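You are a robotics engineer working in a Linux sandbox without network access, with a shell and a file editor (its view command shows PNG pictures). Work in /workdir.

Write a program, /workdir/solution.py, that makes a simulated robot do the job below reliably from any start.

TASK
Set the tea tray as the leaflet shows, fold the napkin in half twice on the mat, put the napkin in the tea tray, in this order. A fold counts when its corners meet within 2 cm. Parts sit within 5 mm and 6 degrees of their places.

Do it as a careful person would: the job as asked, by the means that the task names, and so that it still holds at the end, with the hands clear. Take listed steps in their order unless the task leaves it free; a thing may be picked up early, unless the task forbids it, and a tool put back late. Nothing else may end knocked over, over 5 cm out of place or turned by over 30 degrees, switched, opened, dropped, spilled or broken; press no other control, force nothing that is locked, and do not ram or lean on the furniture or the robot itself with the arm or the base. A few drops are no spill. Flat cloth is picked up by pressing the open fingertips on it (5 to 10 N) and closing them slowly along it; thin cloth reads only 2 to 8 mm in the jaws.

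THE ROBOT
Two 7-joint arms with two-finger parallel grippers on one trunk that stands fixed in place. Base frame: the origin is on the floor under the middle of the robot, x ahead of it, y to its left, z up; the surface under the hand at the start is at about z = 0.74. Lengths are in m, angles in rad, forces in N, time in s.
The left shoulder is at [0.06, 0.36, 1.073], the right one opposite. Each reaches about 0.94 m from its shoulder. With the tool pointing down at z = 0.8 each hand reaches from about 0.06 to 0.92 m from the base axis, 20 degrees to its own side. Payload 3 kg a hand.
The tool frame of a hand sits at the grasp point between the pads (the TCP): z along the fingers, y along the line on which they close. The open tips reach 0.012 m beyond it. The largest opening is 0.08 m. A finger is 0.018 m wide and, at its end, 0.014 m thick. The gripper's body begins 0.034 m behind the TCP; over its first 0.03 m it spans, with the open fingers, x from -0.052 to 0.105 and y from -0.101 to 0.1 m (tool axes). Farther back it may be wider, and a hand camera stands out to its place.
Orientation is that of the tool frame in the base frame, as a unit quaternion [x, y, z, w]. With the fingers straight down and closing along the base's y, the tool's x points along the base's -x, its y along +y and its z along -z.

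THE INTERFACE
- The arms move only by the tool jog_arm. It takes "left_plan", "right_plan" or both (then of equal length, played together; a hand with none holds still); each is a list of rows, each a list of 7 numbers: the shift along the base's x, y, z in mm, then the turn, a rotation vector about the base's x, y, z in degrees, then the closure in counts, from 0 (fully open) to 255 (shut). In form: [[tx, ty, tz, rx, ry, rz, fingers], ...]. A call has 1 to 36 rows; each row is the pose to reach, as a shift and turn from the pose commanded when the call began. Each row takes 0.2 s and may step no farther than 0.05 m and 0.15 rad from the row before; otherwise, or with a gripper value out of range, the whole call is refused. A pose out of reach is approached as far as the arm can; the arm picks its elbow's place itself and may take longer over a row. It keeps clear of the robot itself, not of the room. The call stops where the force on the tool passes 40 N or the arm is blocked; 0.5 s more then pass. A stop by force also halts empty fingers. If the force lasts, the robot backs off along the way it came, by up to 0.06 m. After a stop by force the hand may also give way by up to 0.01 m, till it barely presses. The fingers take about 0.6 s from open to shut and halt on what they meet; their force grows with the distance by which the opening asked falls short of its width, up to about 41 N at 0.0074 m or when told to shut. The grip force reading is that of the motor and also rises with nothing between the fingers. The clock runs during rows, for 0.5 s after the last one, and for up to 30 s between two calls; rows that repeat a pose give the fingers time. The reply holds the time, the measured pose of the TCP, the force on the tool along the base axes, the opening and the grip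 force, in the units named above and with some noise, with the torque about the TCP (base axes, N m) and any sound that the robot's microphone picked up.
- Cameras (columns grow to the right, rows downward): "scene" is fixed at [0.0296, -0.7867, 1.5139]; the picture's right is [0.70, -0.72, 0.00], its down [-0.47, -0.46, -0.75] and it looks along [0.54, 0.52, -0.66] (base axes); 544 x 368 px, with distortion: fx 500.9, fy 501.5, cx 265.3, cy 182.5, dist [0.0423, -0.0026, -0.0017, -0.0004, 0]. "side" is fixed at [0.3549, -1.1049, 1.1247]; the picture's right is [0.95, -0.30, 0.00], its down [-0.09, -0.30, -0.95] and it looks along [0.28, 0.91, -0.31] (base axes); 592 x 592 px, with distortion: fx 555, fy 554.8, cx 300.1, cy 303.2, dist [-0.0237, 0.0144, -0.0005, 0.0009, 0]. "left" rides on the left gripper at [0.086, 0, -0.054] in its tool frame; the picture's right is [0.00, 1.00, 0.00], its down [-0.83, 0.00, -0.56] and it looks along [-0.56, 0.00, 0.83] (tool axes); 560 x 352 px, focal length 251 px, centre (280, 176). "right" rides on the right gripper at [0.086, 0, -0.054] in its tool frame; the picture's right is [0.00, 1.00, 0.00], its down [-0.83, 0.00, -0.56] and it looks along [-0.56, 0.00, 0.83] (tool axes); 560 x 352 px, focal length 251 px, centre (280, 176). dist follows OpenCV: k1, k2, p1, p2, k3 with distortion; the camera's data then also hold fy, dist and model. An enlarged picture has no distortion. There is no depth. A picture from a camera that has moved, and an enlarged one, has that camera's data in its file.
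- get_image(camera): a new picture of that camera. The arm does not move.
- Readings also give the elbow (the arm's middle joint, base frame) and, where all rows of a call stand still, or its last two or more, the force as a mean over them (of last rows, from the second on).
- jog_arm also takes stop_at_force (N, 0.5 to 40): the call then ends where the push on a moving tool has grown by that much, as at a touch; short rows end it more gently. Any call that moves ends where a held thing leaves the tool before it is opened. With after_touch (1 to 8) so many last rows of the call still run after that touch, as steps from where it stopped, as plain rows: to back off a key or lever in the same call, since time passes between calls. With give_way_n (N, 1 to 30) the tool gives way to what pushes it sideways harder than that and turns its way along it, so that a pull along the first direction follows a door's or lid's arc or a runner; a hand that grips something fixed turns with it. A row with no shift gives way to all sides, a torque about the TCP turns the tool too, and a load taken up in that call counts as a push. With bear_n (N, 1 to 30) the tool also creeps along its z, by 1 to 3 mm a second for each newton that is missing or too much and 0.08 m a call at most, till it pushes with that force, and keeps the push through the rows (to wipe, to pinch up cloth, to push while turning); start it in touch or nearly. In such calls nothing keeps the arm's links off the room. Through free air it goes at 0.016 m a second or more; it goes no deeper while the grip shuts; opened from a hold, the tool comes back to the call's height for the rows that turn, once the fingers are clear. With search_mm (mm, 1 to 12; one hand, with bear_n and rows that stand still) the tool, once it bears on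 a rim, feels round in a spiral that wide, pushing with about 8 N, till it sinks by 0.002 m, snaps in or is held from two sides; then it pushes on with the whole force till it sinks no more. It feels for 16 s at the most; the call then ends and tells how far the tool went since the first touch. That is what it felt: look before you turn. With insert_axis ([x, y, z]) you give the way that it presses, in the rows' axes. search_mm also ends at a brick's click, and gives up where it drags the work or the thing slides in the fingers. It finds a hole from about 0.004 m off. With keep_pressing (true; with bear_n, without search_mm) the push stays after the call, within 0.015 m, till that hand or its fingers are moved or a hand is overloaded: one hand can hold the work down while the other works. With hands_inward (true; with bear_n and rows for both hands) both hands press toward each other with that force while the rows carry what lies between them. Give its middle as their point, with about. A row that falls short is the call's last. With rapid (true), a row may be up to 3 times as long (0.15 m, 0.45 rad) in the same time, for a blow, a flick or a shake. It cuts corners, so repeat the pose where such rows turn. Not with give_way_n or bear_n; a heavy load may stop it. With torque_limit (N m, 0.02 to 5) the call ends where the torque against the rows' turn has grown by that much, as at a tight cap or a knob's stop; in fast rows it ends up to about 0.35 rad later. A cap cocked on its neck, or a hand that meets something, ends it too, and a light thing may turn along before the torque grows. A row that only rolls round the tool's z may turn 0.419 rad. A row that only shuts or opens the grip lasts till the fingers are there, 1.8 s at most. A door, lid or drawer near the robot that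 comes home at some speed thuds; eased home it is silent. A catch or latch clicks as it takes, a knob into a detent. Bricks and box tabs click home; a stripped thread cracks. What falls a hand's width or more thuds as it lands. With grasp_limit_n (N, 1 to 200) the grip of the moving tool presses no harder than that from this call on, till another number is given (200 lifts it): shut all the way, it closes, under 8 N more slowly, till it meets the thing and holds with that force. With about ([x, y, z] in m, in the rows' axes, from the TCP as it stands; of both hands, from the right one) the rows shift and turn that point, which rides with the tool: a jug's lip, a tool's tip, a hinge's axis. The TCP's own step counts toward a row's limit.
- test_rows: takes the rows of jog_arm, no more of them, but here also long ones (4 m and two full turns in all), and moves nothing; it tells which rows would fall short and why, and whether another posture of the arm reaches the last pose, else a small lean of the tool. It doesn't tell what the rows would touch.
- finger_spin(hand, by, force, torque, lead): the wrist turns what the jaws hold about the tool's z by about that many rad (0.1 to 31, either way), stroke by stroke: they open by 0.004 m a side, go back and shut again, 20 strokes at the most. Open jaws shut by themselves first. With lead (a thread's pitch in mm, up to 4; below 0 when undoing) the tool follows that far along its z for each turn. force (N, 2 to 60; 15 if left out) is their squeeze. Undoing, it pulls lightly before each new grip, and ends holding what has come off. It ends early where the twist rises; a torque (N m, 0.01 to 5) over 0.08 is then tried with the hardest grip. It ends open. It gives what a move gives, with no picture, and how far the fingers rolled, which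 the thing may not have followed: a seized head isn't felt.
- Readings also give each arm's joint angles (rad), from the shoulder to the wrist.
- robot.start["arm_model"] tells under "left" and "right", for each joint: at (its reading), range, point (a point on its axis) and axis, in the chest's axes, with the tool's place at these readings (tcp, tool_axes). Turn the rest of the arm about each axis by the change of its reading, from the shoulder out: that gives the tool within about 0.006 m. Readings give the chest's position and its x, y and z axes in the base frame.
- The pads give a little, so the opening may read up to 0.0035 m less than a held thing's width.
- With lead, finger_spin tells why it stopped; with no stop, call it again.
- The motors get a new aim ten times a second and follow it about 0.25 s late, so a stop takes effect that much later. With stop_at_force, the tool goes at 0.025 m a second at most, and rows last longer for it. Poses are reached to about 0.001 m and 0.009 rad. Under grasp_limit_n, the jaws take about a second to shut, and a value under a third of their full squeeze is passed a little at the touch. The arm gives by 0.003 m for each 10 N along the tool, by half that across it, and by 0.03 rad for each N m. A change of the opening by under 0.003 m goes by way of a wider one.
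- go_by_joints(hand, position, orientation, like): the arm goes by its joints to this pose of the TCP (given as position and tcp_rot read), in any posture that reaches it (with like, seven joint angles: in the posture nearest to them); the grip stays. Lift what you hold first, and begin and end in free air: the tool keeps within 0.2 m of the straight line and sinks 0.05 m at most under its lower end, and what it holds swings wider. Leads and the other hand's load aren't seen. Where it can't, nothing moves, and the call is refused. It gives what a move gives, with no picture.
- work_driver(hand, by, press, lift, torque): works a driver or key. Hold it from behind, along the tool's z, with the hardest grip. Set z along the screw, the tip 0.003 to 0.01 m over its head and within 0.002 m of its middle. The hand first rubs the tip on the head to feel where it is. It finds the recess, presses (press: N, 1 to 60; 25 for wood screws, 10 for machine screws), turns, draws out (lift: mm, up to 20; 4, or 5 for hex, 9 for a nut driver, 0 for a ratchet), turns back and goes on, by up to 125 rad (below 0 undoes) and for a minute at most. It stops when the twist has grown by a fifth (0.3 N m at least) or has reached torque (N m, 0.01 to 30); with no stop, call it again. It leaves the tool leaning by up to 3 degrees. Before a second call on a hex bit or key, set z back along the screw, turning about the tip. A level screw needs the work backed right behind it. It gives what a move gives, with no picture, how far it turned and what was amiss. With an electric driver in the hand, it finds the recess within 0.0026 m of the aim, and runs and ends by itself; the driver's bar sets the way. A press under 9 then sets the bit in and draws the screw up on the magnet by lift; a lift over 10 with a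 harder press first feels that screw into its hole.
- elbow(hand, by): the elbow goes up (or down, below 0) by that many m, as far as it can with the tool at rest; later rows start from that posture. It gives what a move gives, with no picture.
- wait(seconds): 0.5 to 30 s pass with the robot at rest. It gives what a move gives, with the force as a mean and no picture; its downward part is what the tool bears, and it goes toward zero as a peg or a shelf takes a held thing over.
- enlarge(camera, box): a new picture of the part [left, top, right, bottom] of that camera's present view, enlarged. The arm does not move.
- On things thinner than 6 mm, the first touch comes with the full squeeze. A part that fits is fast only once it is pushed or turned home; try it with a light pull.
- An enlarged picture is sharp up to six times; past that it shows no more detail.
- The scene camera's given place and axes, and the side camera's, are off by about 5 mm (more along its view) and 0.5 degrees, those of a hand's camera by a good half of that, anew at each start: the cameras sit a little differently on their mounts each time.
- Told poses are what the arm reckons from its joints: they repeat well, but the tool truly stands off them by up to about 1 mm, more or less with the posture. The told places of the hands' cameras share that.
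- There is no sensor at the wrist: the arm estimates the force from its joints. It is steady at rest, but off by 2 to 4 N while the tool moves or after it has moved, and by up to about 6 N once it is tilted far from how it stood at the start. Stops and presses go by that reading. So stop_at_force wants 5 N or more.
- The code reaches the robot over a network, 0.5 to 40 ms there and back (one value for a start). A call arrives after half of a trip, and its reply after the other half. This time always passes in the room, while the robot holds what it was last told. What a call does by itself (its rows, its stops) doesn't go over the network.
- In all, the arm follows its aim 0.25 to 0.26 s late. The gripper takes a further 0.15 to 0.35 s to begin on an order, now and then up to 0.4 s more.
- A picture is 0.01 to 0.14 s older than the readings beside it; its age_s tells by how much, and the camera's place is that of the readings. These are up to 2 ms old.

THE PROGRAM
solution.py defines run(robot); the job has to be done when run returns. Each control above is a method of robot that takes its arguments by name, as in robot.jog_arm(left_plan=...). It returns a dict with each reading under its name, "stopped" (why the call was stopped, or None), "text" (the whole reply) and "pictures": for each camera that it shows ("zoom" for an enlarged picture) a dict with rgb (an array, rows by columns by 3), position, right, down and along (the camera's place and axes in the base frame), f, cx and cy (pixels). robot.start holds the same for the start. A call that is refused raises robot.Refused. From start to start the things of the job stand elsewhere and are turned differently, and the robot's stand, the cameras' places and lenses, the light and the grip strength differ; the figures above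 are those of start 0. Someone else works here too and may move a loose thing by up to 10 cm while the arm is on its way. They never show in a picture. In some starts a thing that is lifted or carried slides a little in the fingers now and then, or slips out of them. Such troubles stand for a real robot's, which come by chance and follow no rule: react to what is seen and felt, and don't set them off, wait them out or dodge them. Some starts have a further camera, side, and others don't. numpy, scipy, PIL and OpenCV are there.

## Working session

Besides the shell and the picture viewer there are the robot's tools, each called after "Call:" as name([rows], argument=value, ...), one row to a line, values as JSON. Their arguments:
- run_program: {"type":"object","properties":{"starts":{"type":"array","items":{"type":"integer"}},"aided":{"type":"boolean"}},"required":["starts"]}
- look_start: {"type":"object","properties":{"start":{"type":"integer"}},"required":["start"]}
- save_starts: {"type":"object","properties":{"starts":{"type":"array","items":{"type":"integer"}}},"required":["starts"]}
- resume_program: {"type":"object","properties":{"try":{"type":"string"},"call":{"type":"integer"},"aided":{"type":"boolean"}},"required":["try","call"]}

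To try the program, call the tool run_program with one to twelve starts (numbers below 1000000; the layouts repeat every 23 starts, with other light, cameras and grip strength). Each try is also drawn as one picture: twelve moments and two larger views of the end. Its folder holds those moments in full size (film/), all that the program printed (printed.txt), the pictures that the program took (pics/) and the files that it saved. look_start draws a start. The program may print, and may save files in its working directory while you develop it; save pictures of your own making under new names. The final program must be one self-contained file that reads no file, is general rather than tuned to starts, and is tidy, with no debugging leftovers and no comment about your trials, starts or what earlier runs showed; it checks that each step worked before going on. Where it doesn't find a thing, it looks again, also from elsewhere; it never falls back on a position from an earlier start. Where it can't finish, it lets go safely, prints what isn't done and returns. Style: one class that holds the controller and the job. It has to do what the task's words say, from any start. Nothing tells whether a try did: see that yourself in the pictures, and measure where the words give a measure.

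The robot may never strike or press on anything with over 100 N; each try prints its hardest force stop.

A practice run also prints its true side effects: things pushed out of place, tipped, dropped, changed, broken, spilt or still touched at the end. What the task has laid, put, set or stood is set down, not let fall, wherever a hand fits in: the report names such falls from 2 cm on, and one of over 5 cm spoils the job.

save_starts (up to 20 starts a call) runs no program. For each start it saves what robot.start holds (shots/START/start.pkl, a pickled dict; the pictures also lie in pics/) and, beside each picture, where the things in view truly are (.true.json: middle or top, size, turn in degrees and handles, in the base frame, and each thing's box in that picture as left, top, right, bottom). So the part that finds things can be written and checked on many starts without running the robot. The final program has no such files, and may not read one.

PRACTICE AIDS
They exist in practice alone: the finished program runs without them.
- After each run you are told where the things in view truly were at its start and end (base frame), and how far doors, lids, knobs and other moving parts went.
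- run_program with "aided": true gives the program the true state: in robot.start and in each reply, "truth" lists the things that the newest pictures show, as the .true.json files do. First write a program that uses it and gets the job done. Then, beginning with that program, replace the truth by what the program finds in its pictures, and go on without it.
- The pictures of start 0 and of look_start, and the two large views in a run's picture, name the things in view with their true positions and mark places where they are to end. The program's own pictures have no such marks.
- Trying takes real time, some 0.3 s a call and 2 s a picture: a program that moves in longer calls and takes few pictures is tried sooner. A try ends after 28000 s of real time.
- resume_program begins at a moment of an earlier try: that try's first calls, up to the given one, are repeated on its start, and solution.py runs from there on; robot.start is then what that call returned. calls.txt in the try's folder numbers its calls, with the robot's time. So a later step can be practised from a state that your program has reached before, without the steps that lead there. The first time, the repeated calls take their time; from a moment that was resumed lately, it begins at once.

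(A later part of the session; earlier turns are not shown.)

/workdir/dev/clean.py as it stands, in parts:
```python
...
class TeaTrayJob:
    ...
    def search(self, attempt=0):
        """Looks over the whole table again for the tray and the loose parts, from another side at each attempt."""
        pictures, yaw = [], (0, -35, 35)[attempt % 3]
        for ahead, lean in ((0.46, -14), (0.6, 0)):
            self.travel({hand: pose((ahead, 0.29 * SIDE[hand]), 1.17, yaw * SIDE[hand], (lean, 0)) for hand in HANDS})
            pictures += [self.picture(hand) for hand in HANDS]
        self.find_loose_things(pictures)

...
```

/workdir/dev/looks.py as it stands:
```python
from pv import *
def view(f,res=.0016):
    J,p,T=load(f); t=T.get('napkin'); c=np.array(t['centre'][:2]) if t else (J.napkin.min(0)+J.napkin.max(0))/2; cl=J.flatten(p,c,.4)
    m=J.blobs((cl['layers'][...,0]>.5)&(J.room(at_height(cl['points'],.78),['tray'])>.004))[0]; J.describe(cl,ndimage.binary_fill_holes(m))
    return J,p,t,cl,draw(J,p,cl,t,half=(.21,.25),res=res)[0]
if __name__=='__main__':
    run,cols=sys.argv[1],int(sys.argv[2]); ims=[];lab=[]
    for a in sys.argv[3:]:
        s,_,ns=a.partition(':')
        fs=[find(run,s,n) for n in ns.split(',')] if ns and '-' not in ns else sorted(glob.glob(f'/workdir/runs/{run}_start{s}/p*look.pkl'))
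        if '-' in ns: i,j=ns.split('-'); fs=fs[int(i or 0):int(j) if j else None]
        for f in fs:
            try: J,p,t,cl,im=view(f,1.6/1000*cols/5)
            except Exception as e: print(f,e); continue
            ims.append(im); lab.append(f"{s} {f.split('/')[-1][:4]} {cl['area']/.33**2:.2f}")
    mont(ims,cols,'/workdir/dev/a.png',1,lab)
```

```bash
cd /workdir; cat src/6_cloth_see.py; cat src/5_tins.py
```

```text
    # ---------------------------------------------------------------- seeing the napkin

    def flatten(self, picture, centre, half):
        """The picture laid on the mat: where it shows the napkin, and how red that is there."""
        points = self.plane(centre, (half, half), CELL, CLOTH_Z)
        shows = self.sample(picture, self.napkin_pixels(picture), points)
        red = self.sample(picture, np.clip(picture["colour"][..., 0] + 0.1, 0, 0.9), points)
        return dict(points=points[..., :2], layers=np.dstack([shows, red]))

    def look_at_napkin(self, toward=None):
        """A view of the whole napkin, with its outline and corners; from over its middle, or its end `toward` that heading."""
        for attempt in range(6):
            if not len(self.napkin):
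                self.search(attempt)
                continue
            middle = (self.napkin.min(0) + self.napkin.max(0)) / 2
            ring = unit(np.arange(0, 360, 15))
            cover = self.napkin[np.argmax(self.napkin @ ring.T, 0)] + (0.05 + 0.02 * attempt) * ring
            target = middle if toward is None else self.napkin[np.argmax(self.napkin @ unit(toward))]
            cloth = self.flatten(self.view(HANDS, target, cover, 0.48 + 0.025 * attempt), middle, 0.4)
            shows = cloth["layers"][..., 0]
            pieces = self.blobs((shows > 0.5) & (self.room(at_height(cloth["points"], 0.78), ["tray"]) > 0.004), 1500)
            self.napkin = cloth["points"][pieces[0]][::40] if pieces else np.zeros((0, 2))
            if not pieces:
                self.shed()
                continue
            if attempt >= 2 or not (self.morph(pieces[0], cv2.MORPH_DILATE, 3) & np.isnan(shows)).any():
                return self.describe(cloth, ndimage.binary_fill_holes(pieces[0]))
        raise RuntimeError("the napkin was not found")

    def describe(self, cloth, mask):
        shows = cloth["layers"][..., 0]
        shows[...] = np.where(np.isnan(shows), np.nan, mask)
        cloth.update(inside=cloth["points"][mask], area=mask.sum() * CELL ** 2, tips=self.tips(cloth))
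        corners = [self.fit_corner(cloth, *tip) for tip in cloth["tips"]]
        cloth["corners"] = []
        for corner in sorted(corners, key=lambda corner: -corner["score"]):
            if corner["score"] > 0.55 and all(length(corner["at"] - other["at"]) > 0.02 for other in cloth["corners"]):
                cloth["corners"].append(corner)
        return cloth

    @staticmethod
    def quad(cloth):
        """The four points of the outline that span the most, anticlockwise: place, way into the cloth and score as a corner."""
        inside = cloth["inside"]
        hull = cv2.convexHull(inside.astype(np.float32))[:, 0].astype(float)
        cross = np.outer(hull[:, 0], hull[:, 1]) - np.outer(hull[:, 1], hull[:, 0])
        triangles = cross[:, :, None] + cross[None] + cross.T[:, None]
        i, j = np.unravel_index(np.argmax(triangles.max(2) - triangles.min(2)), cross.shape)
        result = []
        for tip in hull[[i, triangles[i, j].argmin(), j, triangles[i, j].argmax()]]:
            near = [corner for corner in cloth["corners"] if length(corner["at"] - tip) < 0.14 * (corner["score"] - 0.45)]
            if near:
                blunt = max(length(inside - near[0]["at"]).min() - 0.003, 0)
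                result.append(dict(near[0], tip=tip, inward=normed(near[0]["edges"].sum(0)), score=near[0]["score"] - 10 * blunt))
            else:
                result.append(dict(at=tip, tip=tip, inward=normed(inside[length(inside - tip) < 0.04].mean(0) - tip), score=0.4))
        return result

    def tips(self, cloth):
        """The points at which the outline juts out, each with the direction that leads into the cloth."""
        shows, radius = cloth["layers"][..., 0], int(0.024 / CELL)
        mask = shows > 0.5
        disc = cv2.getStructuringElement(cv2.MORPH_ELLIPSE, (2 * radius + 1,) * 2) / (np.pi * radius ** 2)
        share = cv2.filter2D(np.nan_to_num(shows), -1, disc)
        rim = mask & ~self.morph(mask, cv2.MORPH_ERODE, 1) & (share < 0.4)
        inside, tips = cloth["points"][mask], []
        for point in cloth["points"][rim][np.argsort(share[rim])]:
            if all(length(point - tip) > 0.025 for tip, _ in tips):
                tips.append((point, normed(inside[length(inside - point) < 0.04].mean(0) - point)))
        return tips[:12]

    @staticmethod
    def read(cloth, points):
        """The view's layers at points of the mat, given as rows by columns."""
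        cells = ((points - cloth["points"][0, 0]) / CELL).astype(np.float32)
        return cv2.remap(cloth["layers"], cells[..., 1], cells[..., 0], cv2.INTER_LINEAR, borderValue=(np.nan,) * 4)

    @staticmethod
    def plaid(material):
        """How red the napkin is at these places, measured from its white corner."""
        white = np.clip(0.5 + (PLAID / 6 - abs(wrap(material - PLAID / 6, 0, PLAID))) / 0.003, 0, 1)
        return (1 - 0.7 * white[..., 0]) * (1 - 0.7 * white[..., 1])

    def fit_patch(self, cloth, place, offsets, red, inside, stages):
        """Moves a patch, given as offsets from a place (x, y, angle), to where it fits best: (score, place)."""
        known = np.isfinite(inside)
        plain = inside > 0.5
        red = normed(red[plain] - red[plain].mean())
        for reach, swing in stages:
            places = place + np.stack(grid(*[np.linspace(-r, r, 7) for r in (*np.broadcast_to(reach, 2), swing)]), -1)
            places[:, :2] = place[:2] + (places[:, :2] - place[:2]) @ axes(place[2])
            points = places[:, None, :2] + offsets[:, :1] * unit(places[:, 2])[:, None] + offsets[:, 1:] * unit(places[:, 2] + 90)[:, None]
            shows, seen = np.moveaxis(self.read(cloth, points), -1, 0)
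            seen = np.nan_to_num(seen[:, plain], nan=0.45)
            wrong = np.nan_to_num(abs(shows - inside), nan=0.3)
            scores = normed(seen - seen.mean(1, keepdims=True)) @ red - wrong[:, plain].mean(1)
            if (known & ~plain).any():
                scores -= 0.8 * wrong[:, known & ~plain].mean(1)
            place = places[np.argmax(scores)]
        return scores.max(), place

    def fit_corner(self, cloth, tip, inward):
        """The napkin's corner that fits a tip best: its place, its two edges and where in the plaid they begin."""
        steps = np.r_[-0.009, -0.006, -0.003, np.arange(0.002, 0.047, 0.003)]
        offsets = np.stack(grid(steps, steps), -1)
        inside = (offsets > 0).all(1).astype(float)
        fits = []
        for begins in itertools.product((0, PLAID / 3), repeat=2):
            fits.append((*self.fit_patch(cloth, vec(*tip, heading(inward) - 45), offsets, self.plaid(offsets + begins), inside,
                                         ((0.006, 21), (0.002, 6))), begins))
        score, place, begins = max(fits, key=lambda fit: fit[0])
        return dict(score=score, at=place[:2], edges=axes(place[2]), begins=vec(*begins))

    def fit_plaid(self, cloth, place, begins, along, across, reach):
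        """Moves a place (x, y, angle) that stands for a corner of the plaid till the checks in a box beside it fit."""
        offsets = np.stack(grid(np.arange(*along, 0.003), np.arange(*across, 0.003)), -1)
        return self.fit_patch(cloth, place, offsets, self.plaid(offsets + begins), np.ones(len(offsets)),
                              ((reach, 9), (0.003, 3), (0.001, 1)))

    @staticmethod
    def next_corner(begins, steps=1):
        """Where in the plaid the edges begin at the corner that comes so many steps later, anticlockwise."""
        for _ in range(steps % 4):
            begins = vec(begins[1], PLAID / 3 - begins[0])
        return begins

    def border(self, cloth, start, way):
        """The point at which a strip that leads that way from the start leaves the cloth."""
        along, aside = np.arange(0, 0.07, 0.0005), np.linspace(-0.012, 0.012, 9)
        strip = start + aside[:, None, None] * unit(way + 90) + along[:, None] * unit(way)
        return start + 0.0005 * np.median(np.nansum(self.read(cloth, strip)[..., 0], 1)) * unit(way)

    def middles(self, cloth):
        """The middles of opposite edges that lie flat, found by counting the checks from a clear corner.

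        Each entry holds both middles (x, y, the edge's direction) and where in the plaid the first edge begins.
        """
        found = []
        for corner, back in itertools.product([tip for tip in self.quad(cloth) if tip["score"] > 0.8], (0, 1)):
            begins, places = self.next_corner(corner["begins"], -back), [vec(*corner["at"], heading(corner["edges"][0]) - 90 * back)]
            for along, across in [(checks * (1 - 2 * back), 0) for checks in (1.0, 2.0, 2.0)] + [(0, 2.0)] * 5:
                score, place = self.fit_plaid(cloth, placed(places[-1], (along * PLAID, across * PLAID, 0)), begins, (-0.03, 0.03),
                                              (-0.042, -0.006) if across else (0.006, 0.042), 0.006)
                if score < 0.6:
                    break
                places.append(place)
            else:
                pair = places[3], places[-1] + vec(0, 0, 180)
                misses = [length(self.border(cloth, placed(place, (0, 0.03, 0))[:2], place[2] - 90) - place[:2]) for place in pair]
                central = length((pair[0] + pair[1])[:2] / 2 - cloth["inside"].mean(0)) < 0.028
                if central and max(misses) < 0.0045 and all(length(place[:2] - other[0][:2]) > 0.05 for place in pair for other in found):
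                    found.append((*pair, begins))
        return found

    def read_fold(self, cloth, fold):
        """Measures a folded napkin, given roughly which way its fold faces and how its top layer's plaid begins.

        Tells whether it has that shape. If so the fold gains, for the left end, the middle and the right end
        of the open edge: the top layer's places there, and the gaps (along, aside) to the layer under it.
        """
        tips = np.array([tip["at"] for tip in self.quad(cloth)])
        tips = np.roll(tips, -np.argmax(tips @ unit(fold["facing"] + 45)), 0)
        sides = np.roll(tips, -1, 0) - tips
        if (abs(length(sides) - np.tile([NAPKIN / 2, fold["long"]], 2)) > 0.045).any():
            return False
        facing = heading(sides[3] - sides[1] + (sides[2] - sides[0]) @ axes(90)) - 90
        frame, tops, gaps, scores, widths = axes(facing), [], [], [], []
        for index, side in ((1, 1), (2, -1)):
            inner = tips[index] + vec(0.03, -0.03 * side) @ frame
            outer = self.border(cloth, inner, facing + 180) + self.border(cloth, inner, facing + 90 * side) - inner
            fits = [self.fit_plaid(cloth, vec(*(outer + vec(along, -across * side) @ frame), facing + 90 * (index - 2)),
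                                   self.next_corner(fold["begins"], index - 2), (0.004, 0.046), (0.004, 0.046), 0.012)
                    for along, across in ((0.01, 0.008), (0.03, 0.008), (0.01, 0.028))]
            score, top = max(fits, key=lambda fit: fit[0] + 0.15 * (fit is fits[0]))
            own = top[2] - 90 * (index - 2)
            inner = top[:2] + vec(0.022, -0.022 * side) @ axes(own)
            gaps.append([(length(self.border(cloth, inner, own + turn) - inner) - 0.023) * sign for turn, sign in ((180, -1), (90 * side, side))])
            widths.append(2 * (self.border(cloth, top[:2] + vec(0.125, -0.045 * side) @ frame, facing) - top[:2]) @ frame[0] - NAPKIN)
            tops.append(top[:2])
            scores.append(score)
        _, middle = self.fit_plaid(cloth, vec(*np.mean(tops, 0), facing - 90), self.next_corner(fold["begins"], -1),
                                   (-0.033, 0.033), (0.004, 0.04), 0.011)
        inner = middle[:2] + 0.022 * frame[0]
        aside = gaps[0][1] + gaps[1][1]
        gaps.insert(1, [0.023 - length(self.border(cloth, inner, facing + 180) - inner), aside])
        tops.insert(1, middle[:2])
        fold.update(facing=facing, tops=np.array(tops), gaps=np.array(gaps), widths=vec(*widths), scores=vec(*scores), cloth=cloth)
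        return True

    # ---------------------------------------------------------------- setting the tray

    def set_tray(self):
        for _ in range(3):
            for name in PARTS:
                self.seat(name)
            if self.tray_is_set():
                return
        raise RuntimeError("the parts do not stay in their pockets")

    def seated(self, name):
        return name in self.parts and length(self.parts[name][:2] - self.pocket(name)) < 0.0055

    def tray_is_set(self):
        """Looks at the tray, from more sides if need be; a part that doesn't show in its pocket counts as lost."""
        unseen = set(PARTS)
        for shift in ((0.05, 0), (0.1, 0.09), (0.1, -0.09)):
            picture = self.look_at_tray(shift)
            sightings = {name: self.find_part(picture, name, self.pocket(name), 0.006) for name in unseen}
            unseen = {name for name, found in sightings.items() if not found or length(found[1][:2] - self.pocket(name)) > 0.0055}
            if not unseen:
                return True
        self.parts = {name: foot for name, foot in self.parts.items() if name not in unseen}
        return False

    def seat(self, name):
        """Brings one part into its pocket, by way of a free spot if the hand at the tray can't reach it."""
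        for attempt in range(24):
            if name not in self.parts:
                self.search(attempt)
            elif self.seated(name):
                return
            else:
                hand, target = self.tray_hand, at_height(self.pocket(name), TRAY_FLOOR_Z)
                room, hold, grip = self.plan_carry(hand, name, target)
                far = length(self.parts[name][:2] - SHOULDER[hand][:2]) > 0.74
                if room < 0.003 or (far and abs(hold[1]) > 15) or self.parts[name][1] * SIDE[hand] < -0.26:
                    target = self.relay_spot(name)
                    options = [(*self.plan_carry(side, name, target), side) for side in HANDS
                               if self.parts[name][1] * SIDE[side] > -0.26]
                    room, hold, grip, hand = max(options, key=lambda option: option[0])
                if room < -0.008:
                    del self.parts[name]
                elif self.pick(hand, name, grip):
                    self.put(hand, name, hold, target)
        raise RuntimeError(f"the {name} is not in its pocket")

    def search(self, attempt=0):
        """Looks over the whole table again for the tray and the loose parts, from another side at each attempt."""
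        pictures, yaw = [], (0, -35, 35)[attempt % 3]
        for ahead, lean in ((0.46, -14), (0.6, 0)):
            self.travel({hand: pose((ahead, 0.29 * SIDE[hand]), 1.17, yaw * SIDE[hand], (lean, 0)) for hand in HANDS})
            pictures += [self.picture(hand) for hand in HANDS]
        self.find_loose_things(pictures)

    def look_at_tray(self, shift=(0.0, 0.0)):
        """Finds the tray anew, looking at a point that is shifted from its middle; returns the picture."""
        for attempt in range(3):
            target = self.tray[:2] + shift @ axes(self.tray[2])
            picture = self.view([self.tray_hand], target, self.outline(self.tray, TRAY_HALF, 4)[0], 0.44, enlarged=False)
            score, place = self.fit_tray(picture, self.tray, 0.006, 2)
            if score > 0.5:
                self.place_tray(place)
            if score > 0.5 or self.find_tray([picture]):
                return picture
            self.search(attempt)
        raise RuntimeError("the tray was not found")

    def grips(self, hand, name, foot, depths, tilts, spare):
        """Grips on the part standing at `foot`, by depth, tilt and yaw, and the room that each leaves."""
        radius, height, _ = PARTS[name]
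        depth, tilt, yaw = np.meshgrid(depths, tilts, np.arange(-210, 211, 7.5), indexing="ij")
        poses = pose(foot, foot[2] + height - depth, yaw, tilt[..., None] * unit(yaw), min(80, 2000 * radius + spare))
        room = np.minimum(self.slack({hand: poses}, [name]), self.slack({hand: shifted(poses, z=0.06)}, [name]))
        palm = 0.031 - depth * np.cos(np.radians(tilt)) - radius * abs(np.sin(np.radians(tilt)))
        return poses, np.where(palm > 0.002, np.minimum(room, 0.02), -1)

    def plan_carry(self, hand, name, target):
        """The hold (depth, tilt) that suits both where the part stands and the target, its room, and the grip."""
        depths, tilts = vec(0.012, 0.016, 0.02), np.arange(-40, 41, 5.0)
        poses, here = self.grips(hand, name, self.parts[name], depths, tilts, 20)
        _, there = self.grips(hand, name, target, depths, tilts, 12)
        yaws = poses[0, 0, :, 3]
        room = np.minimum(here[..., None], there[..., None, :])
        worth = (room + 0.15 * (here[..., None] + there[..., None, :]) + 0.5 * depths[:, None, None, None]
                 - 0.0002 * abs(tilts + 2)[:, None, None]
                 - 1.5e-5 * (abs(yaws[:, None] - yaws) + abs(yaws[:, None] - self.aim[hand][3])))
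        best = np.unravel_index(np.argmax(worth), worth.shape)
        return room[best], (depths[best[0]], tilts[best[1]]), poses[best[:3]]

    def relay_spot(self, name):
        """A free and level spot that both hands reach."""
        radius, height, _ = PARTS[name]
        spots = self.plane(self.table.mean(0), (self.table[1] - self.table[0]) / 2 - 0.06, 0.02, TABLE_Z).reshape(-1, 3)
        spots = spots[abs(spots[:, 1]) < 0.23]
        mat_edge = (abs((spots[:, :2] - self.mat[:2]) @ axes(self.mat[2]).T) - self.mat_half).max(1)
        free = self.room(spots + UP * 0.02, [name]) - radius - 0.025
        if len(self.napkin):
            free = np.minimum(free, length(spots[:, None, :2] - self.napkin).min(1) - radius - 0.025)
        keep = (abs(mat_edge) > radius + 0.006) & (free > -0.015) & (length(spots - self.parts[name]) > 0.04)
        spots, free = spots[keep], free[keep]
        if not len(spots):
            raise RuntimeError("there is no free spot on the table")
        yaws = np.arange(-180, 181, 30)
        poses = pose(spots[:, None], TABLE_Z + height - 0.016, yaws)
        reach = [self.slack({hand: poses}, [name]).max(1) for hand in HANDS]
        far = np.max([length(spots[:, :2] - SHOULDER[hand][:2]) for hand in HANDS], 0)
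        worth = np.minimum(free, 0.025) + np.minimum(np.min(reach, 0), 0.02) - 0.03 * abs(far - 0.62)
        spot = spots[np.argmax(worth)]
        return at_height(spot, self.ground(spot[:2]))

    def sight(self, hand, grip, above, z, angle):
        """A pose above the grip from which the camera sees the place under it, at height z, at that angle to the tool."""
        high, tilt = shifted(grip, z=above), grip[4:6] @ unit(grip[3])
        eye = self.turn(high).apply(CAMERA_PLACE)
        ahead = -eye[:2] @ unit(grip[3]) - (high[2] + eye[2] - z) * np.tan(np.radians(angle + tilt))
        shares = np.linspace(0, 1, 9)
        options = shifted(high, shares[:, None] * ahead * unit(grip[3]))
        return self.within_reach(hand, options[np.argmax(np.minimum(self.slack({hand: options}), 0.008) + 0.01 * shares)])

    def pick(self, hand, name, grip):
        """Looks at the part from above it, takes it and lifts it; tells whether the hand has it."""
        (radius, height, _), expected = PARTS[name], self.parts[name]
        goals = {hand: self.sight(hand, grip, 0.1, expected[2] + height, 16)}
        if length(self.aim[OTHER[hand]][:2] - grip[:2]) < 0.3:
            goals[OTHER[hand]] = self.rest(OTHER[hand])
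        if not self.travel(goals, low=0.86):
            return False
        found = self.find_part(self.picture(hand), name, expected)
        if not found:
            del self.parts[name]
            return False
        self.parts[name], moved = found[1], found[1] - expected
        if length(moved) > 0.008:
            return False
        grip = shifted(grip, moved, moved[2])
        if self.move({hand: [shifted(grip, z=0.075), shifted(grip, z=0.04)]}, 0.12) or self.move({hand: [grip]}, 0.05):
            self.rise([hand])
            return False
        self.set_fingers({hand: 0}, grasp_limit_n=17)
        if abs(self.width(hand) - 2 * radius) > 0.007:
            self.set_fingers({hand: 80})
            self.rise([hand])
            return False
        self.load[hand] = name
        self.move({hand: [shifted(self.aim[hand], z=0.025)]}, 0.05)
        return self.still_holds(hand)

    def still_holds(self, hand):
        """Tells whether the hand still has its part; if not, the part counts as lost."""
        name = self.load[hand]
        if abs(self.width(hand) - 2 * PARTS[name][0]) < 0.007:
            return True
        self.load[hand] = None
        self.parts.pop(name, None)
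        self.rise([hand], 0.05)
        self.set_fingers({hand: 80})
        return False

    def hold_over(self, hand, name, hold, target):
        """The pose in which the held part stands on the target."""
        poses, room = self.grips(hand, name, target, *hold, 12)
        return shifted(poses.reshape(-1, 7)[np.argmax(room - 1.5e-5 * abs(poses[..., 3] - self.aim[hand][3]))], opening=0)

    def carry(self, hand, goal, hold):
        """Takes the held part to the goal over the other parts; tells whether it got there."""
        goals = {hand: goal}
        if length(self.aim[OTHER[hand]][:2] - goal[:2]) < 0.35:
            goals[OTHER[hand]] = self.rest(OTHER[hand])
        arrived = self.travel(goals, 0.18, 0.83 + PARTS[self.load[hand]][1] - hold[0])
        return self.still_holds(hand) and arrived

    def put(self, hand, name, hold, target):
        """Sets the held part down at the target, which is its pocket or a free spot; failing that, wherever it can stand."""
        spots = [target, self.parts[name]]
        if target[2] == TRAY_FLOOR_Z:
            if self.insert(hand, name, hold):
                return self.release(hand, name, at_height(self.pocket(name), TRAY_FLOOR_Z))
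            if self.load[hand]:
                spots[0] = self.relay_spot(name)
        for spot in spots:
            if not self.load[hand]:
                break
            down = self.hold_over(hand, name, hold, spot)
            if self.carry(hand, shifted(down, z=0.09), hold):
                if not self.move({hand: [shifted(down, z=0.025)]}, 0.09):
                    self.touch(hand, down[2] - 0.006)
                if self.still_holds(hand):
                    self.release(hand, name, spot)
        if self.load[hand]:
            raise RuntimeError(f"there is no clear way for the {name}")
        if target[2] == TRAY_FLOOR_Z:
            self.parts.pop(name, None)

    def insert(self, hand, name, hold):
        """Lowers the held part into its pocket, feeling round for it if it lands on the rim; tells whether it is in."""
        for _ in range(3):
            down = self.hold_over(hand, name, hold, at_height(self.pocket(name), TRAY_FLOOR_Z))
            if not self.carry(hand, self.sight(hand, down, 0.13, POCKET_RIM_Z, 12), hold):
                return False
            score, place = self.fit_tray(self.picture(hand), self.tray, 0.006, 2)
            if score < 0.5:
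                self.look_at_tray()
                continue
            self.place_tray(place)
            down = self.hold_over(hand, name, hold, at_height(self.pocket(name), TRAY_FLOOR_Z))
            if not self.carry(hand, shifted(down, z=0.085), hold):
                return False
            if not self.move({hand: [shifted(down, z=0.03)]}, 0.06):
                self.touch(hand, down[2] - 0.004)
                met = self.aim[hand][2]
                if 0.007 < met - down[2] < 0.028:
                    self.play({hand: np.array([self.aim[hand]] * 4)}, bear_n=7, search_mm=4, insert_axis=[0, 0, -1])
                if self.aim[hand][2] < max(down[2] + 0.007, met - 0.01):
                    return self.still_holds(hand)
            self.rise([hand])
            self.still_holds(hand)
            break
        return False

    def release(self, hand, name, foot):
        """Lets go of the part, rises and sees that it stayed; one that clings to a finger is held down while they open."""
        radius, height, _ = PARTS[name]
        self.set_fingers({hand: 2000 * radius + 12})
        down = self.aim[hand]
        self.load[hand], self.parts[name] = None, foot
        for _ in range(5):
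            self.rise([hand], 0.075)
            picture = self.picture(hand)
            if self.find_part(picture, name, foot, 0.008):
                return
            between = self.plane(self.aim[hand], (0.008, 0.008), 0.004, self.aim[hand][2] - 0.015) - at_height(radius * unit(down[3]), 0)
            if not np.nanmean(self.sample(dict(picture, clear=picture["clear"] | True), self.part_pixels(picture, name)[0], between)) > 0.8:
                break
            self.move({hand: [shifted(down, z=0.02)]}, 0.05)
            self.touch(hand, down[2] - 0.024, 16)
            self.set_fingers({hand: 2000 * radius + 26})
        if foot[2] != TRAY_FLOOR_Z:
            del self.parts[name]
```

```bash
cd /workdir/dev; cat build.sh; echo ----; cat c1.py; echo ----; cat x12.py; echo ----; cat x7.py; echo ----; cat x30.py; echo ---; cat lg2.sh; cat ed.py
```

```text
#!/bin/bash
cd /workdir; cat src/[0-8]*.py > dev/clean.py; cat dev/clean.py dev/tail.py "$@" > solution.py; python3 -c "import runpy;runpy.run_path(\"solution.py\")"; wc -l dev/clean.py
----
CLOTH_LOG=False
for _name in 'halve quarter stow lay pinch let_go offset stroke recentre part_layers'.split(): _trace(_name)
def _truth(s,tag):
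    t=_T.get('napkin')
    if not t: return
    c=np.array(t['own_corners'])[:,:2]; d=np.sort([length(c[i]-c[j]) for i in range(4) for j in range(i)])
    _log('           FOLD',tag,'dists',(1000*d).round().astype(int).tolist(),'open',t['lies_open'],'mid',t['centre'][:2])
_look=TeaTrayJob.look_at_napkin
def _look2(s,*a,**k):
    _stack.append('look'); c=_look(s,*a,**k); _stack.pop(); q=s.quad(c); P=np.array([k['at'] for k in q])
    _log(f"{s.now['time']:6.1f} #{s._calls}   LOOK p{_n[0]} area {c['area']/NAPKIN**2:.2f}",*[f"{k['score']:.2f}" for k in q],(1000*length(P-np.roll(P,1,0))).astype(int),(1000*length(P[:2]-P[2:])).astype(int)); _truth(s,''); return c
TeaTrayJob.look_at_napkin=_look2
_rf=TeaTrayJob.read_fold
def _rf2(s,c,f):
    pickle.dump({k:f[k] for k in('facing','begins','long')},open(f'fold{_n[0]:03d}.pkl','wb')); r=_rf(s,c,f); t=_T.get('napkin')
    if not r: _log('           READ none'); return r
    r=f
    tr=''
    if t:
        C=np.array(t['own_corners'])[:,:2]; fr=axes(r['facing'])
        tr=[(1000*(C[length(C-top)<.06]-top)@fr.T).round().astype(int).tolist() for top in r['tops'][::2]]
    _log('           READ',(1000*r['gaps']).round().astype(int).tolist(),'w',(1000*r['widths']).round().astype(int).tolist(),r['scores'].round(2),(f'est{1000*s.corner_spread(r):.0f}' if r['long']<.2 else ''),'true',tr); return True
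TeaTrayJob.read_fold=_rf2
_plan=TeaTrayJob.plan_lay
def _plan2(s,name,ch):
    pl=_plan(s,name,ch)
    if pl: _log(f"           PLAN {name} cost {pl['cost']:.2f} site {_fmt(pl['site'])}",*[f"{h[0]} {w[0][:2].round(3)} {w[0][3]:.0f}>{w[-1][3]:.0f} t{w[0][4:6]@unit(w[0][3]):.0f} L{length(w[:,4:6]).max():.0f}" for h,w in pl['ways'].items()])
    elif ch: _log('           NOPLAN',name,len(ch))
    return pl
TeaTrayJob.plan_lay=_plan2
_call3=TeaTrayJob.call
def _call4(s,control,**k):
    if control in('go_by_joints','elbow'): b=s.now[k['hand']+'_joint angles']
    r=_call3(s,control,**k)
    if control in('go_by_joints','elbow'): _log('           JOINTS',control,k['hand'],np.round(b,1).tolist(),np.round(s.now[k['hand']+'_joint angles'],1).tolist(),r['stopped'])
    if 'leant' in r['text'] and r['stopped']: _log('           ELBOWS',s.now['left_elbow'],s.now['right_elbow'],s.wall)
    return r
TeaTrayJob.call=_call4
for _name in 'regrip drag trim'.split(): _trace(_name)
_pd=TeaTrayJob.plan_drag
def _pd2(s,*a):
    pl=_pd(s,*a)
    if pl: w=pl['ways'][s.tray_hand]; _log(f"           PLAN drag cost {pl['cost']:.2f} from {_fmt(a[0])} site {_fmt(pl['site'])} yaw {w[0,3]:.0f}>{w[-1,3]:.0f} L{length(w[:,4:6]).max():.0f} z{w[:,2].max():.3f}")
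    else: _log('           NOPLAN drag',_fmt(a[0]))
    return pl
TeaTrayJob.plan_drag=_pd2
----
for _name in 'even reopen shed smooth clear_hands'.split(): _trace(_name)
def _run(s):
    try: s.survey(); s.set_tray(); s.place_napkin(); s.set_tray(); _log('DONE')
    finally: s.clear_hands()
TeaTrayJob.run=_run
def _truth(s,tag):
    t=_T.get('napkin')
    if not t: return
    c=np.array(t['own_corners']); d=np.sort([length(c[i,:2]-c[j,:2]) for i in range(4) for j in range(i)])
    _log('           FOLD',tag,'dists',(1000*d).round().astype(int).tolist(),('z'+str((1000*c[:,2]-743).round().astype(int).tolist()) if d[-1]<.1 else ''),'open',t['lies_open'],'mid',t['centre'][:2])
----
_c5=TeaTrayJob.call
def _c6(s,control,**k):
    if s.now['time']>CAP and control=='enlarge': raise RuntimeError('cap')
    return _c5(s,control,**k)
TeaTrayJob.call=_c6
CAP=1250
----
def _slide(self, pts, skim=0, force=5, dwell=0):
    """pts[0..skim] skimmed, the rest pressed."""
    pts=np.array(pts); yaw,tilt=grid(np.arange(0,360,15),(0,11,22,32,-12,-24)); opts=[]
    for hand in HANDS:
        yaws=self.handy(hand,pts[0],yaw); bearing=0.012*np.sin(np.radians(tilt))-0.009*np.sign(tilt)
        poses=pose(pts[:,None]-bearing[:,None]*unit(yaws),PINCH_Z,yaws,tilt[:,None]*unit(yaws),0)
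        cost=self.crowding(self.slack({hand:poses}).min(0))+0.0004*tilt**2+0.0005*abs(yaws-self.rest(hand)[3])+0.1*abs(unit(yaws)@normed(pts[-1]-pts[0]+1e-6))
        opts.append((cost.min(),hand,poses[:,cost.argmin()]))
    cost,hand,way=min(opts,key=lambda o:o[0]); _log('NOTE slide',hand,round(cost,2),way[0])
    self.travel({hand:shifted(way[0],z=.06),OTHER[hand]:self.rest(OTHER[hand])})
    self.move({hand:[self.skimming(way[0],.009)]},.1)
    if skim: self.move({hand:self.skimming(way[:skim+1],.0035)},.04)
    self.touch(hand,self.skimming(way[skim],-.005)[2],5)
    if len(way)>skim+1: self.move({hand:shifted(self.aim[hand],(way[skim+1:]-way[skim])[:,:2])},.04,bear_n=force,insert_axis=[0,0,-1])
    if dwell: self.play({hand:np.array([self.aim[hand]]*dwell)},bear_n=force,insert_axis=[0,0,-1])
    self.rise([hand],.06)
def _rim(s,k=None):
    c=s.look_at_napkin(); q=s.quad(c); t=_T['napkin']
    if k is None: k=int(np.argmin([x['score'] for x in q]))
    else: k=int(np.argmin([length(x['at']-k) for x in q]))
    opp=q[k-2]['at']; out=normed(q[k-1]['at']+q[k-3]['at']-2*opp); inner=opp+((q[k]['tip']-opp)@out-.03)*out
    d=c['inside']@out; top=c['inside'][d>d.max()-.005].mean(0); rim=top+(d.max()-top@out)*out
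    C=np.array(t['own_corners']); j=length(C[:,:2]-rim).argmin(); _log('NOTE rim',rim,'score',round(q[k]['score'],2),'true',(1000*(C[j,:2]-rim)@axes(heading(out)).T).round(),'z',round(1000*C[j,2]-743),'sides',(1000*length(C[[j-1,j-3,j-2],:2]-C[j,:2])).round())
    return rim,out
def _run(s):
    tag=_restore(s); rim,out=_rim(s)
    if ':46' in tag:
        _slide(s,[rim-.05*out,rim+.012*out],1,8,4); rim,out=_rim(s,rim)
        _slide(s,[rim-.004*out,rim-.034*out]); rim,out=_rim(s,rim)
        _slide(s,[rim-.008*out,rim+.022*out]); rim,out=_rim(s,rim)
    else:
        _slide(s,[rim-.004*out,rim-.034*out]); rim,out=_rim(s,rim)
        _slide(s,[rim-.008*out,rim+.022*out]); rim,out=_rim(s,rim)
TeaTrayJob.run=_run
CAP=6000
---
#!/bin/bash
r=$1; shift
for s in "$@"; do echo "== $s"; awk '/ halve |RESUMED/{p=1} p' /workdir/runs/${r}_start$s/log.txt | awk '/ lay \[first/{f=1} /PLAN first|NOPLAN first/{f=0} !(f&&/PLAN second/)' | grep -E 'LOOK|READ|PLAN|FOLD|stopped in|leant|-> pinch F|offset None|Error|NOTE|DONE| (recentre|halve|stow|reopen|shed) \[|-> stroke' | grep -v 'left the tool' | sed -E 's/; the commanded.*//; s/  +/ /g; s/[lr]\[[^]]*\] F\[[^]]*\] //g; s/ mid.*//; s/ open [0-9.]+//; s/ g[0-9.]+//g; s/#[0-9]+ //; s/LOOK (p[0-9]+) area ([0-9.]+) ([^[]*).*/\1 \2 (\3)/; s/FOLD dists \[([0-9]+), ([0-9]+), [0-9]+, [0-9]+, [0-9]+, ([0-9]+)\]/d\1,\2,\3/; s/, /,/g; s/PLAN (\w+) cost ([-0-9.]+).*/\1:\2/; s/^ *[0-9.]+ +(recentre|halve|stow|reopen|shed) .*/ \1/; s/ ?w0\.[0-9]+//g; s/ \)/)/; s/([ (])0\./\1./g; s/true \[\[\],/T[/; s/stopped in row [0-9]+ //; s/ ?-> stroke False/x/; s/ ?-> stroke True/ S/; s/\. \((l|r)[a-z]+ hand\): the force.*/F\1/; s/.*(Error\(.*)/\1/; s/ if s.now.*//' | awk '/^ *[0-9.]+ p[0-9]/{printf "\n%s",$0;next} {printf "%s",$0}' | sed -E 's/ \([.0-9 ]+\)( d[0-9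,]+( z\S+)? READ)/\1/; s/^ *([0-9]+)\.[0-9] /\1 /; s/\.40/-/g' | cut -c1-200; echo; done
def sub(p,a,b):
    p='/workdir/src/'+p; s=open(p).read(); assert s.count(a)==1,(p,s.count(a),a); open(p,'w').write(s.replace(a,b))
def cut(p,a,b,new):
    p='/workdir/src/'+p; s=open(p).read(); i=s.index(a); j=s.index(b,i) if b else len(s); open(p,'w').write(s[:i]+new+s[j:])
```

```bash
cd /workdir/dev; ls ../runs | grep '^100_' | tr '\n' ' '; echo; ./lg2.sh 100 $(ls ../runs | grep '^100_' | sed 's/100_start//') | grep -E '==|est|second' | sed -E 's/ +/ /g' | cut -c1-175 | head -70; cat states.py | cut -c1-200 | head -20
```

```text
100_start46 100_start47 100_start48 100_start49 100_start50 100_start52 100_start54 100_start55 100_start56 100_start58 100_start63 100_start65 
== 46
== 47
== 48
== 49
== 50
== 52
634 p54 .52 d5,8,336 READ [[-9,0],[-12,-2],[-7,-2]] w [-9,-15] [0.98 .99] true [[[0,-1],[-8,-1]],[[-3,-2],[0,2]]] second:0.12
696 p57 .26 d8,8,38 z[1,1,9,4] READ [[-11,-9],[-12,-43],[-2,-34]] w [-7,23] [0.6 .99] est42 T[[[7,-37],[13,-33],[-1,0],[-1,-34]]] drag:0.03
721 p59 .27 d5,11,41 z[1,1,10,6] READ [[-14,13],[-18,-23],[-6,-36]] w [6,19] [0.63 .98] est54 T[[[3,-41],[8,-38],[-2,1],[-6,-34]]] S
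731 p60 .27 d6,7,19 z[1,1,11,6] READ [[-16,34],[-12,15],[-6,-19]] w [-6,17] [0.79 .97] est57 T[[[0,-19],[5,-16],[-2,0],[-6,-16]]] drag:0.05
756 p62 .27 d5,6,20 z[1,1,10,6] READ [[-10,-10],[-16,-29],[-8,-20]] w [-15,12] [0.68 .97] est28 T[[[-3,-20],[3,-19],[-3,0],[-8,-18]]] S
769 p63 .26 d1,6,14 z[2,1,9,3] READ [[-12,32],[-11,32],[-8,0]] w [-9,3] [0.96 .97] est34 T[[[-2,0],[4,8],[-1,0],[-8,1]]] drag:0.03
795 p65 .26 d3,3,8 z[2,1,10,4] READ [[-10,-8],[-19,-8],[-10,-1]] w [-20,1] [0.72 .97] est11 T[[[-5,-3],[-3,1],[-2,-2],[-10,-4]]] stow drag:0.75
830 p68 .27 d3,4,8 z[5,4,13,7] READ [[-10,-9],[-20,-12],[-10,-3]] w [-20,4] [0.69 .98] est15 T[[[-3,-5],[-3,-1],[0,-2],[-8,-4]]]DONE
== 54
== 55
592 p79 .52 d13,16,335 READ [[1,5],[-10,4],[-6,-1]] w [9,-5] [0.98 .97] true [[[1,-3],[12,9]],[[8,3],[-5,1]]] second:0.09
639 p82 .27 d11,23,34 z[8,2,6,9] READ [[-19,4],[-20,-8],[-19,-12]] w [-25,-8] [0.9 .99] est25 T[[[0,1],[8,8],[-19,-13],[-19,21]]] drag:0.04
661 p84 .27 d9,25,34 z[6,2,5,8] READ [[-16,3],[-19,-11],[-19,-14]] w [-25,-14] [0.97 .99] est25 T[[[1,1],[9,6],[-16,-17],[-20,17]]] S
671 p85 .27 d13,23,34 z[5,2,4,7] READ [[-10,5],[-6,-5],[-5,-10]] w [-22,6] [0.98 .98] est19 T[[[1,1],[21,12],[-4,-11],[-12,22]]] drag:0.05
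1047 p115 .52 d8,16,335 READ [[-5,0],[-9,-4],[1,-5]] w [-6,5] [0.97 .95] true [[[-6,-1],[8,-9]],[[0,-1],[6,-6]]] second:0.09
1094 p118 .26 d8,16,31 z[8,4,3,3] READ [[2,-7],[1,-14],[4,-7]] w [10,17] [0.87 .94] est18 T[[[0,-7],[6,8],[25,-16],[23,-8]]] drag:0.04
1117 p120 .26 d8,16,30 z[7,4,4,3] READ [[1,-6],[1,-15],[3,-9]] w [7,18] [0.87 .94] est20 T[[[1,-8],[7,6],[25,-18],[24,-10]]] S
1127 p121 .26 d6,10,22 z[5,5,2,3] READ [[2,-3],[1,-7],[2,-4]] w [13,17] [0.9 .95] est17 T[[[1,-4],[5,6],[22,-7],[21,-1]]] stow drag:0.61
1161 p124 .26 d6,13,23 z[11,10,7,6] READ [[0,-7],[1,-23],[3,-16]] w [15,15] [0.85 .93] est22 T[[[-2,-8],[5,3],[18,-16],[16,-10]]] S
1173 p125 .26 d6,12,24 z[9,8,5,5] READ [[1,-6],[1,-20],[2,-14]] w [16,13] [0.89 .97] est19 T[[[-2,-7],[4,4],[18,-15],[16,-10]]] drag:1.37
1210 p127 .26 d7,15,42 z[15,7,7,6] READ [[0,4],[1,-25],[2,-30]] w [-4,15] [0.94 .95] est37 T[[[0,-11],[4,3],[21,-35],[19,-28]]] drag:0.04
1237 p129 .26 d6,17,42 z[14,7,6,5] READ [[-3,6],[-2,-26],[0,-32]] w [-15,21] [0.95 .95] est43 T[[[-3,-14],[5,2],[15,-39],[13,-33]]] S
1249 p130 .26 d2,12,25 z[9,8,3,3] READ [[0,16],[-2,1],[-2,-15]] w [2,12] [0.95 .94] est35 T[[[-7,2],[5,4],[10,-16],[8,-15]]] drag:0.04Error('cap')Error('cap')
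== 56
== 58
1081 p94 .51 d8,18,333 READ [[-9,2],[-11,4],[0,2]] w [-15,-20] [0.99 .97] true [[[3,-2],[-4,2]],[[5,3],[16,17]]] second:0.19
1136 p97 .27 d9,10,27 z[1,8,4,5] READ [[-2,1],[1,-8],[1,-8]] w [12,10] [0.88 .99] est14 T[[[9,5],[-1,3],[0,-6],[20,12]]] stow drag:0.85
1168 p100 .27 d4,10,16 z[4,15,14,11] READ [[-1,25],[0,9],[2,-16]] w [2,2] [0.98 .99] est41 T[[[2,-13],[-1,1],[1,-9],[12,0]]] S
1179 p101 .26 d5,11,16 z[4,15,15,11] READ [[-1,23],[0,9],[2,-14]] w [-6,8] [0.97 .98] est38 T[[[2,-13],[-1,3],[0,-8],[12,-1]]] drag:2.85 Fr -> pinch False
1226 p103 .25 d8,12,20 z[4,13,13,10] READ [[-1,-4],[1,-22],[2,-17]] w [-24,-3] [0.87 .99] est17 T[[[0,-18],[-2,2],[0,-10],[11,-4]]]DONE
== 63
== 65
585 p65 .52 d8,10,338 READ [[-9,-1],[-12,-5],[-7,-4]] w [-19,-15] [0.99 .98] true [[[0,0],[-8,-7]],[[-2,2],[-9,-3]]] second:0-
650 p68 .27 d9,14,25 z[6,1,1,10] READ [[1,27],[1,13],[0,-14]] w [4,22] [0.94 .99] est46 T[[[1,-1],[22,-15],[5,-17],[16,-9]]] drag:0.68
678 p70 .27 d13,14,31 z[7,3,1,13] READ [[-5,24],[-3,3],[1,-22]] w [2,14] [0.99 .98] est48 T[[[-1,3],[15,-24],[1,-22],[10,-5]]] drag:2.08
703 p72 .25 d13,14,36 z[6,4,1,15] READ [[-29,20],[-27,-8],[-19,-28]] w [-31,1] [0.83 .98] est52 T[[[0,2],[-4,-34],[-16,-29],[-7,-10]]] drag:5.16 . the left upper arm leant on 
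735 p74 .26 d12,14,35 z[6,4,1,15] READ [[-18,10],[-23,-18],[-18,-28]] w [-6,-9] [0.75 .98] est42 T[[[0,1],[-2,-34],[-16,-30],[-7,-10]]] S
753 p75 .25 d4,14,24 z[10,4,2,13] READ [[-11,31],[-10,16],[-5,-16]] w [-24,12] [0.96 .99] est50 T[[[2,3],[10,-19],[-3,-16],[1,-1]]] drag:1.11
779 p77 .26 d4,14,24 z[9,4,2,13] READ [[-5,0],[-5,-16],[-5,-16]] w [-7,10] [0.96 .99] est22 T[[[1,3],[10,-20],[-4,-16],[-1,-1]]] reopen
781 p78 .25 d4,14,24 z[9,4,2,13] READ [[-6,-1],[-3,-16],[-4,-15]] w [0,10] [0.93 .99] est20 T[[[2,3],[11,-20],[-3,-16],[0,-1]]] S

import base64,zlib
_STATES=pickle.loads(zlib.decompress(base64.b64decode(b'eJzs3HVcVene8H9U7O5WbJ2xE3NhYneNjYiCUhJ2d6CiomJjN2KgWCxEQFR0bCWETWNjtz6bzfp89zkznnPPnOf+4zy/12/+uO95nx1ce61rXd9Y16w5pusicmQxyfhnuFfNmV41PbJZ2Tl4
def _restore(s):
    st=min(_STATES,key=lambda st:sum(length(vec(*st['now'][h+'_position'])-s.now[h+'_position']) for h in HANDS)+.001*abs(st['now']['time']-s.now['time']))
    s.__dict__.update({k:v for k,v in st.items() if k!='now'}); _log('RESUMED',st['_tag'],st['now']['time'],s.now['time']); return st['_tag']
```

```bash
cd /workdir/dev; cat > est3.py <<'E'
import re,glob,ast,numpy as np
R=[]
for f in sorted(glob.glob('../runs/*/log.txt')):
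    n=int(f.split('/')[2][:3])
    if n<80: continue
    for l in open(f):
        m=re.search(r'READ (\[\[.*?\]\]) w (\[.*?\]) \[(.*?)\] est(\d+) true (\[.*\])',l)
        if not m: continue
        g=np.array(ast.literal_eval(m[1])); w=ast.literal_eval(m[2]); T=ast.literal_eval(m[5])[1]
        if len(T)!=4: continue
        T=np.array(T); d=np.linalg.norm(T[:,None]-T,axis=-1).max()
        R.append((n,g[0,0],g[0,1],g[2,0],g[2,1],w[0],w[1],d,T[:,0].min(),T[:,0].max(),T[:,1].min(),T[:,1].max(),float(m[3].split()[1])))
R=np.array(R); print(len(R),np.unique(R[:,0]))
n,s0,left,shown,right,w0,w1,d,x0,x1,y0,y1,sc=R.T
def rep(name,e):
    o=[f'{name:28s} r={np.corrcoef(e,d)[0,1]:.2f}']
    for t in (10,13,16,19): k=e<t; o.append(f'<{t}: n{k.sum()} ok{(d[k]<=20).mean():.2f}')
    print(*o)
mx=np.maximum; mn=np.minimum
lu=np.where(left>18,left-33,left)
rep('old',np.hypot(mx(w1,0)-mn(shown,0),mx(left,0)-mn(right,0)))
rep('noleft',np.hypot(mx(w1,0)-mn(shown,0),mn(right,0)))
rep('unwrap',np.hypot(mx(w1,0)-mn(shown,0),mx(lu,0)-mn(right,0)))
rep('noleft+5',np.hypot(mx(w1+5,0)-mn(shown,0),mn(right,0)))
rep('max',np.hypot(mx(mx(w1+5,0),-mn(shown,0)),mn(right,0)))
rep('sum+10',np.hypot(mx(w1+10,0)*.7-mn(shown,0),mn(right,0)))
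print('all ok',(d<=20).mean())
k=d<45
for nm,y in (('x1',x1),('y1',y1),('x0',x0),('y0',y0)):
    A=np.c_[np.ones(len(R)),shown,right,w0,w1,lu][k]; c=np.linalg.lstsq(A,y[k],rcond=None)[0]; print(nm,c.round(2),'sd',(A@c-y[k]).std().round(1),y[k].std().round(1))
E
python3 est3.py; python3 flap2.py 2>&1 | tail -12 | cut -c1-200
```

```text
29 [100.]
old                          r=0.36 <10: n0 oknan <13: n1 ok1.00 <16: n3 ok0.67 <19: n7 ok0.29
noleft                       r=0.74 <10: n0 oknan <13: n3 ok0.67 <16: n5 ok0.60 <19: n10 ok0.50
unwrap                       r=0.75 <10: n0 oknan <13: n2 ok1.00 <16: n4 ok0.75 <19: n10 ok0.50
noleft+5                     r=0.69 <10: n0 oknan <13: n0 oknan <16: n0 oknan <19: n6 ok0.50
max                          r=0.78 <10: n1 ok1.00 <13: n3 ok1.00 <16: n4 ok0.75 <19: n7 ok0.57
sum+10                       r=0.69 <10: n0 oknan <13: n0 oknan <16: n0 oknan <19: n6 ok0.67
all ok 0.2413793103448276
x1 [16.27  0.7   0.06  0.08  0.03  0.14] sd 5.0 7.7
y1 [10.53  0.03  0.24 -0.05 -0.16  0.32] sd 4.7 5.9
x0 [-4.31  0.63 -0.02  0.02  0.13 -0.11] sd 1.6 6.0
y0 [-0.15  0.15  1.04  0.   -0.14 -0.03] sd 2.7 10.6
   sheet[0, 3] y180 
   sheet[0, 3] y180 
   sheet[0, 3] y180 
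   sheet[0, 3] y180 
   square[1, 2] y-0 3Tu12 3Tu10 3Tu12 . 3Tu-1 . 3Tu4 
   square[0, 3] y180 3Hu5 3Hu10 3Hu8 3Hu7 3Hu0 3Hu1
100_start65 
   sheet[2, 3] y195 
   square[0, 1] y15 2Tu4 . 0Hu-10 . 
   sheet[2, 3] y195 2Ho-1,3Hu-2 3Hu-2 . . . . 
   sheet[2, 3] y195 
   sheet[2, 3] y195/workdir/dev/est3.py:17: RuntimeWarning: Mean of empty slice.
  for t in (10,13,16,19): k=e<t; o.append(f'<{t}: n{k.sum()} ok{(d[k]<=20).mean():.2f}')
numpy/_core/_methods.py:144: RuntimeWarning: invalid value encountered in scalar divide
  ret = ret.dtype.type(ret / rcount)
```

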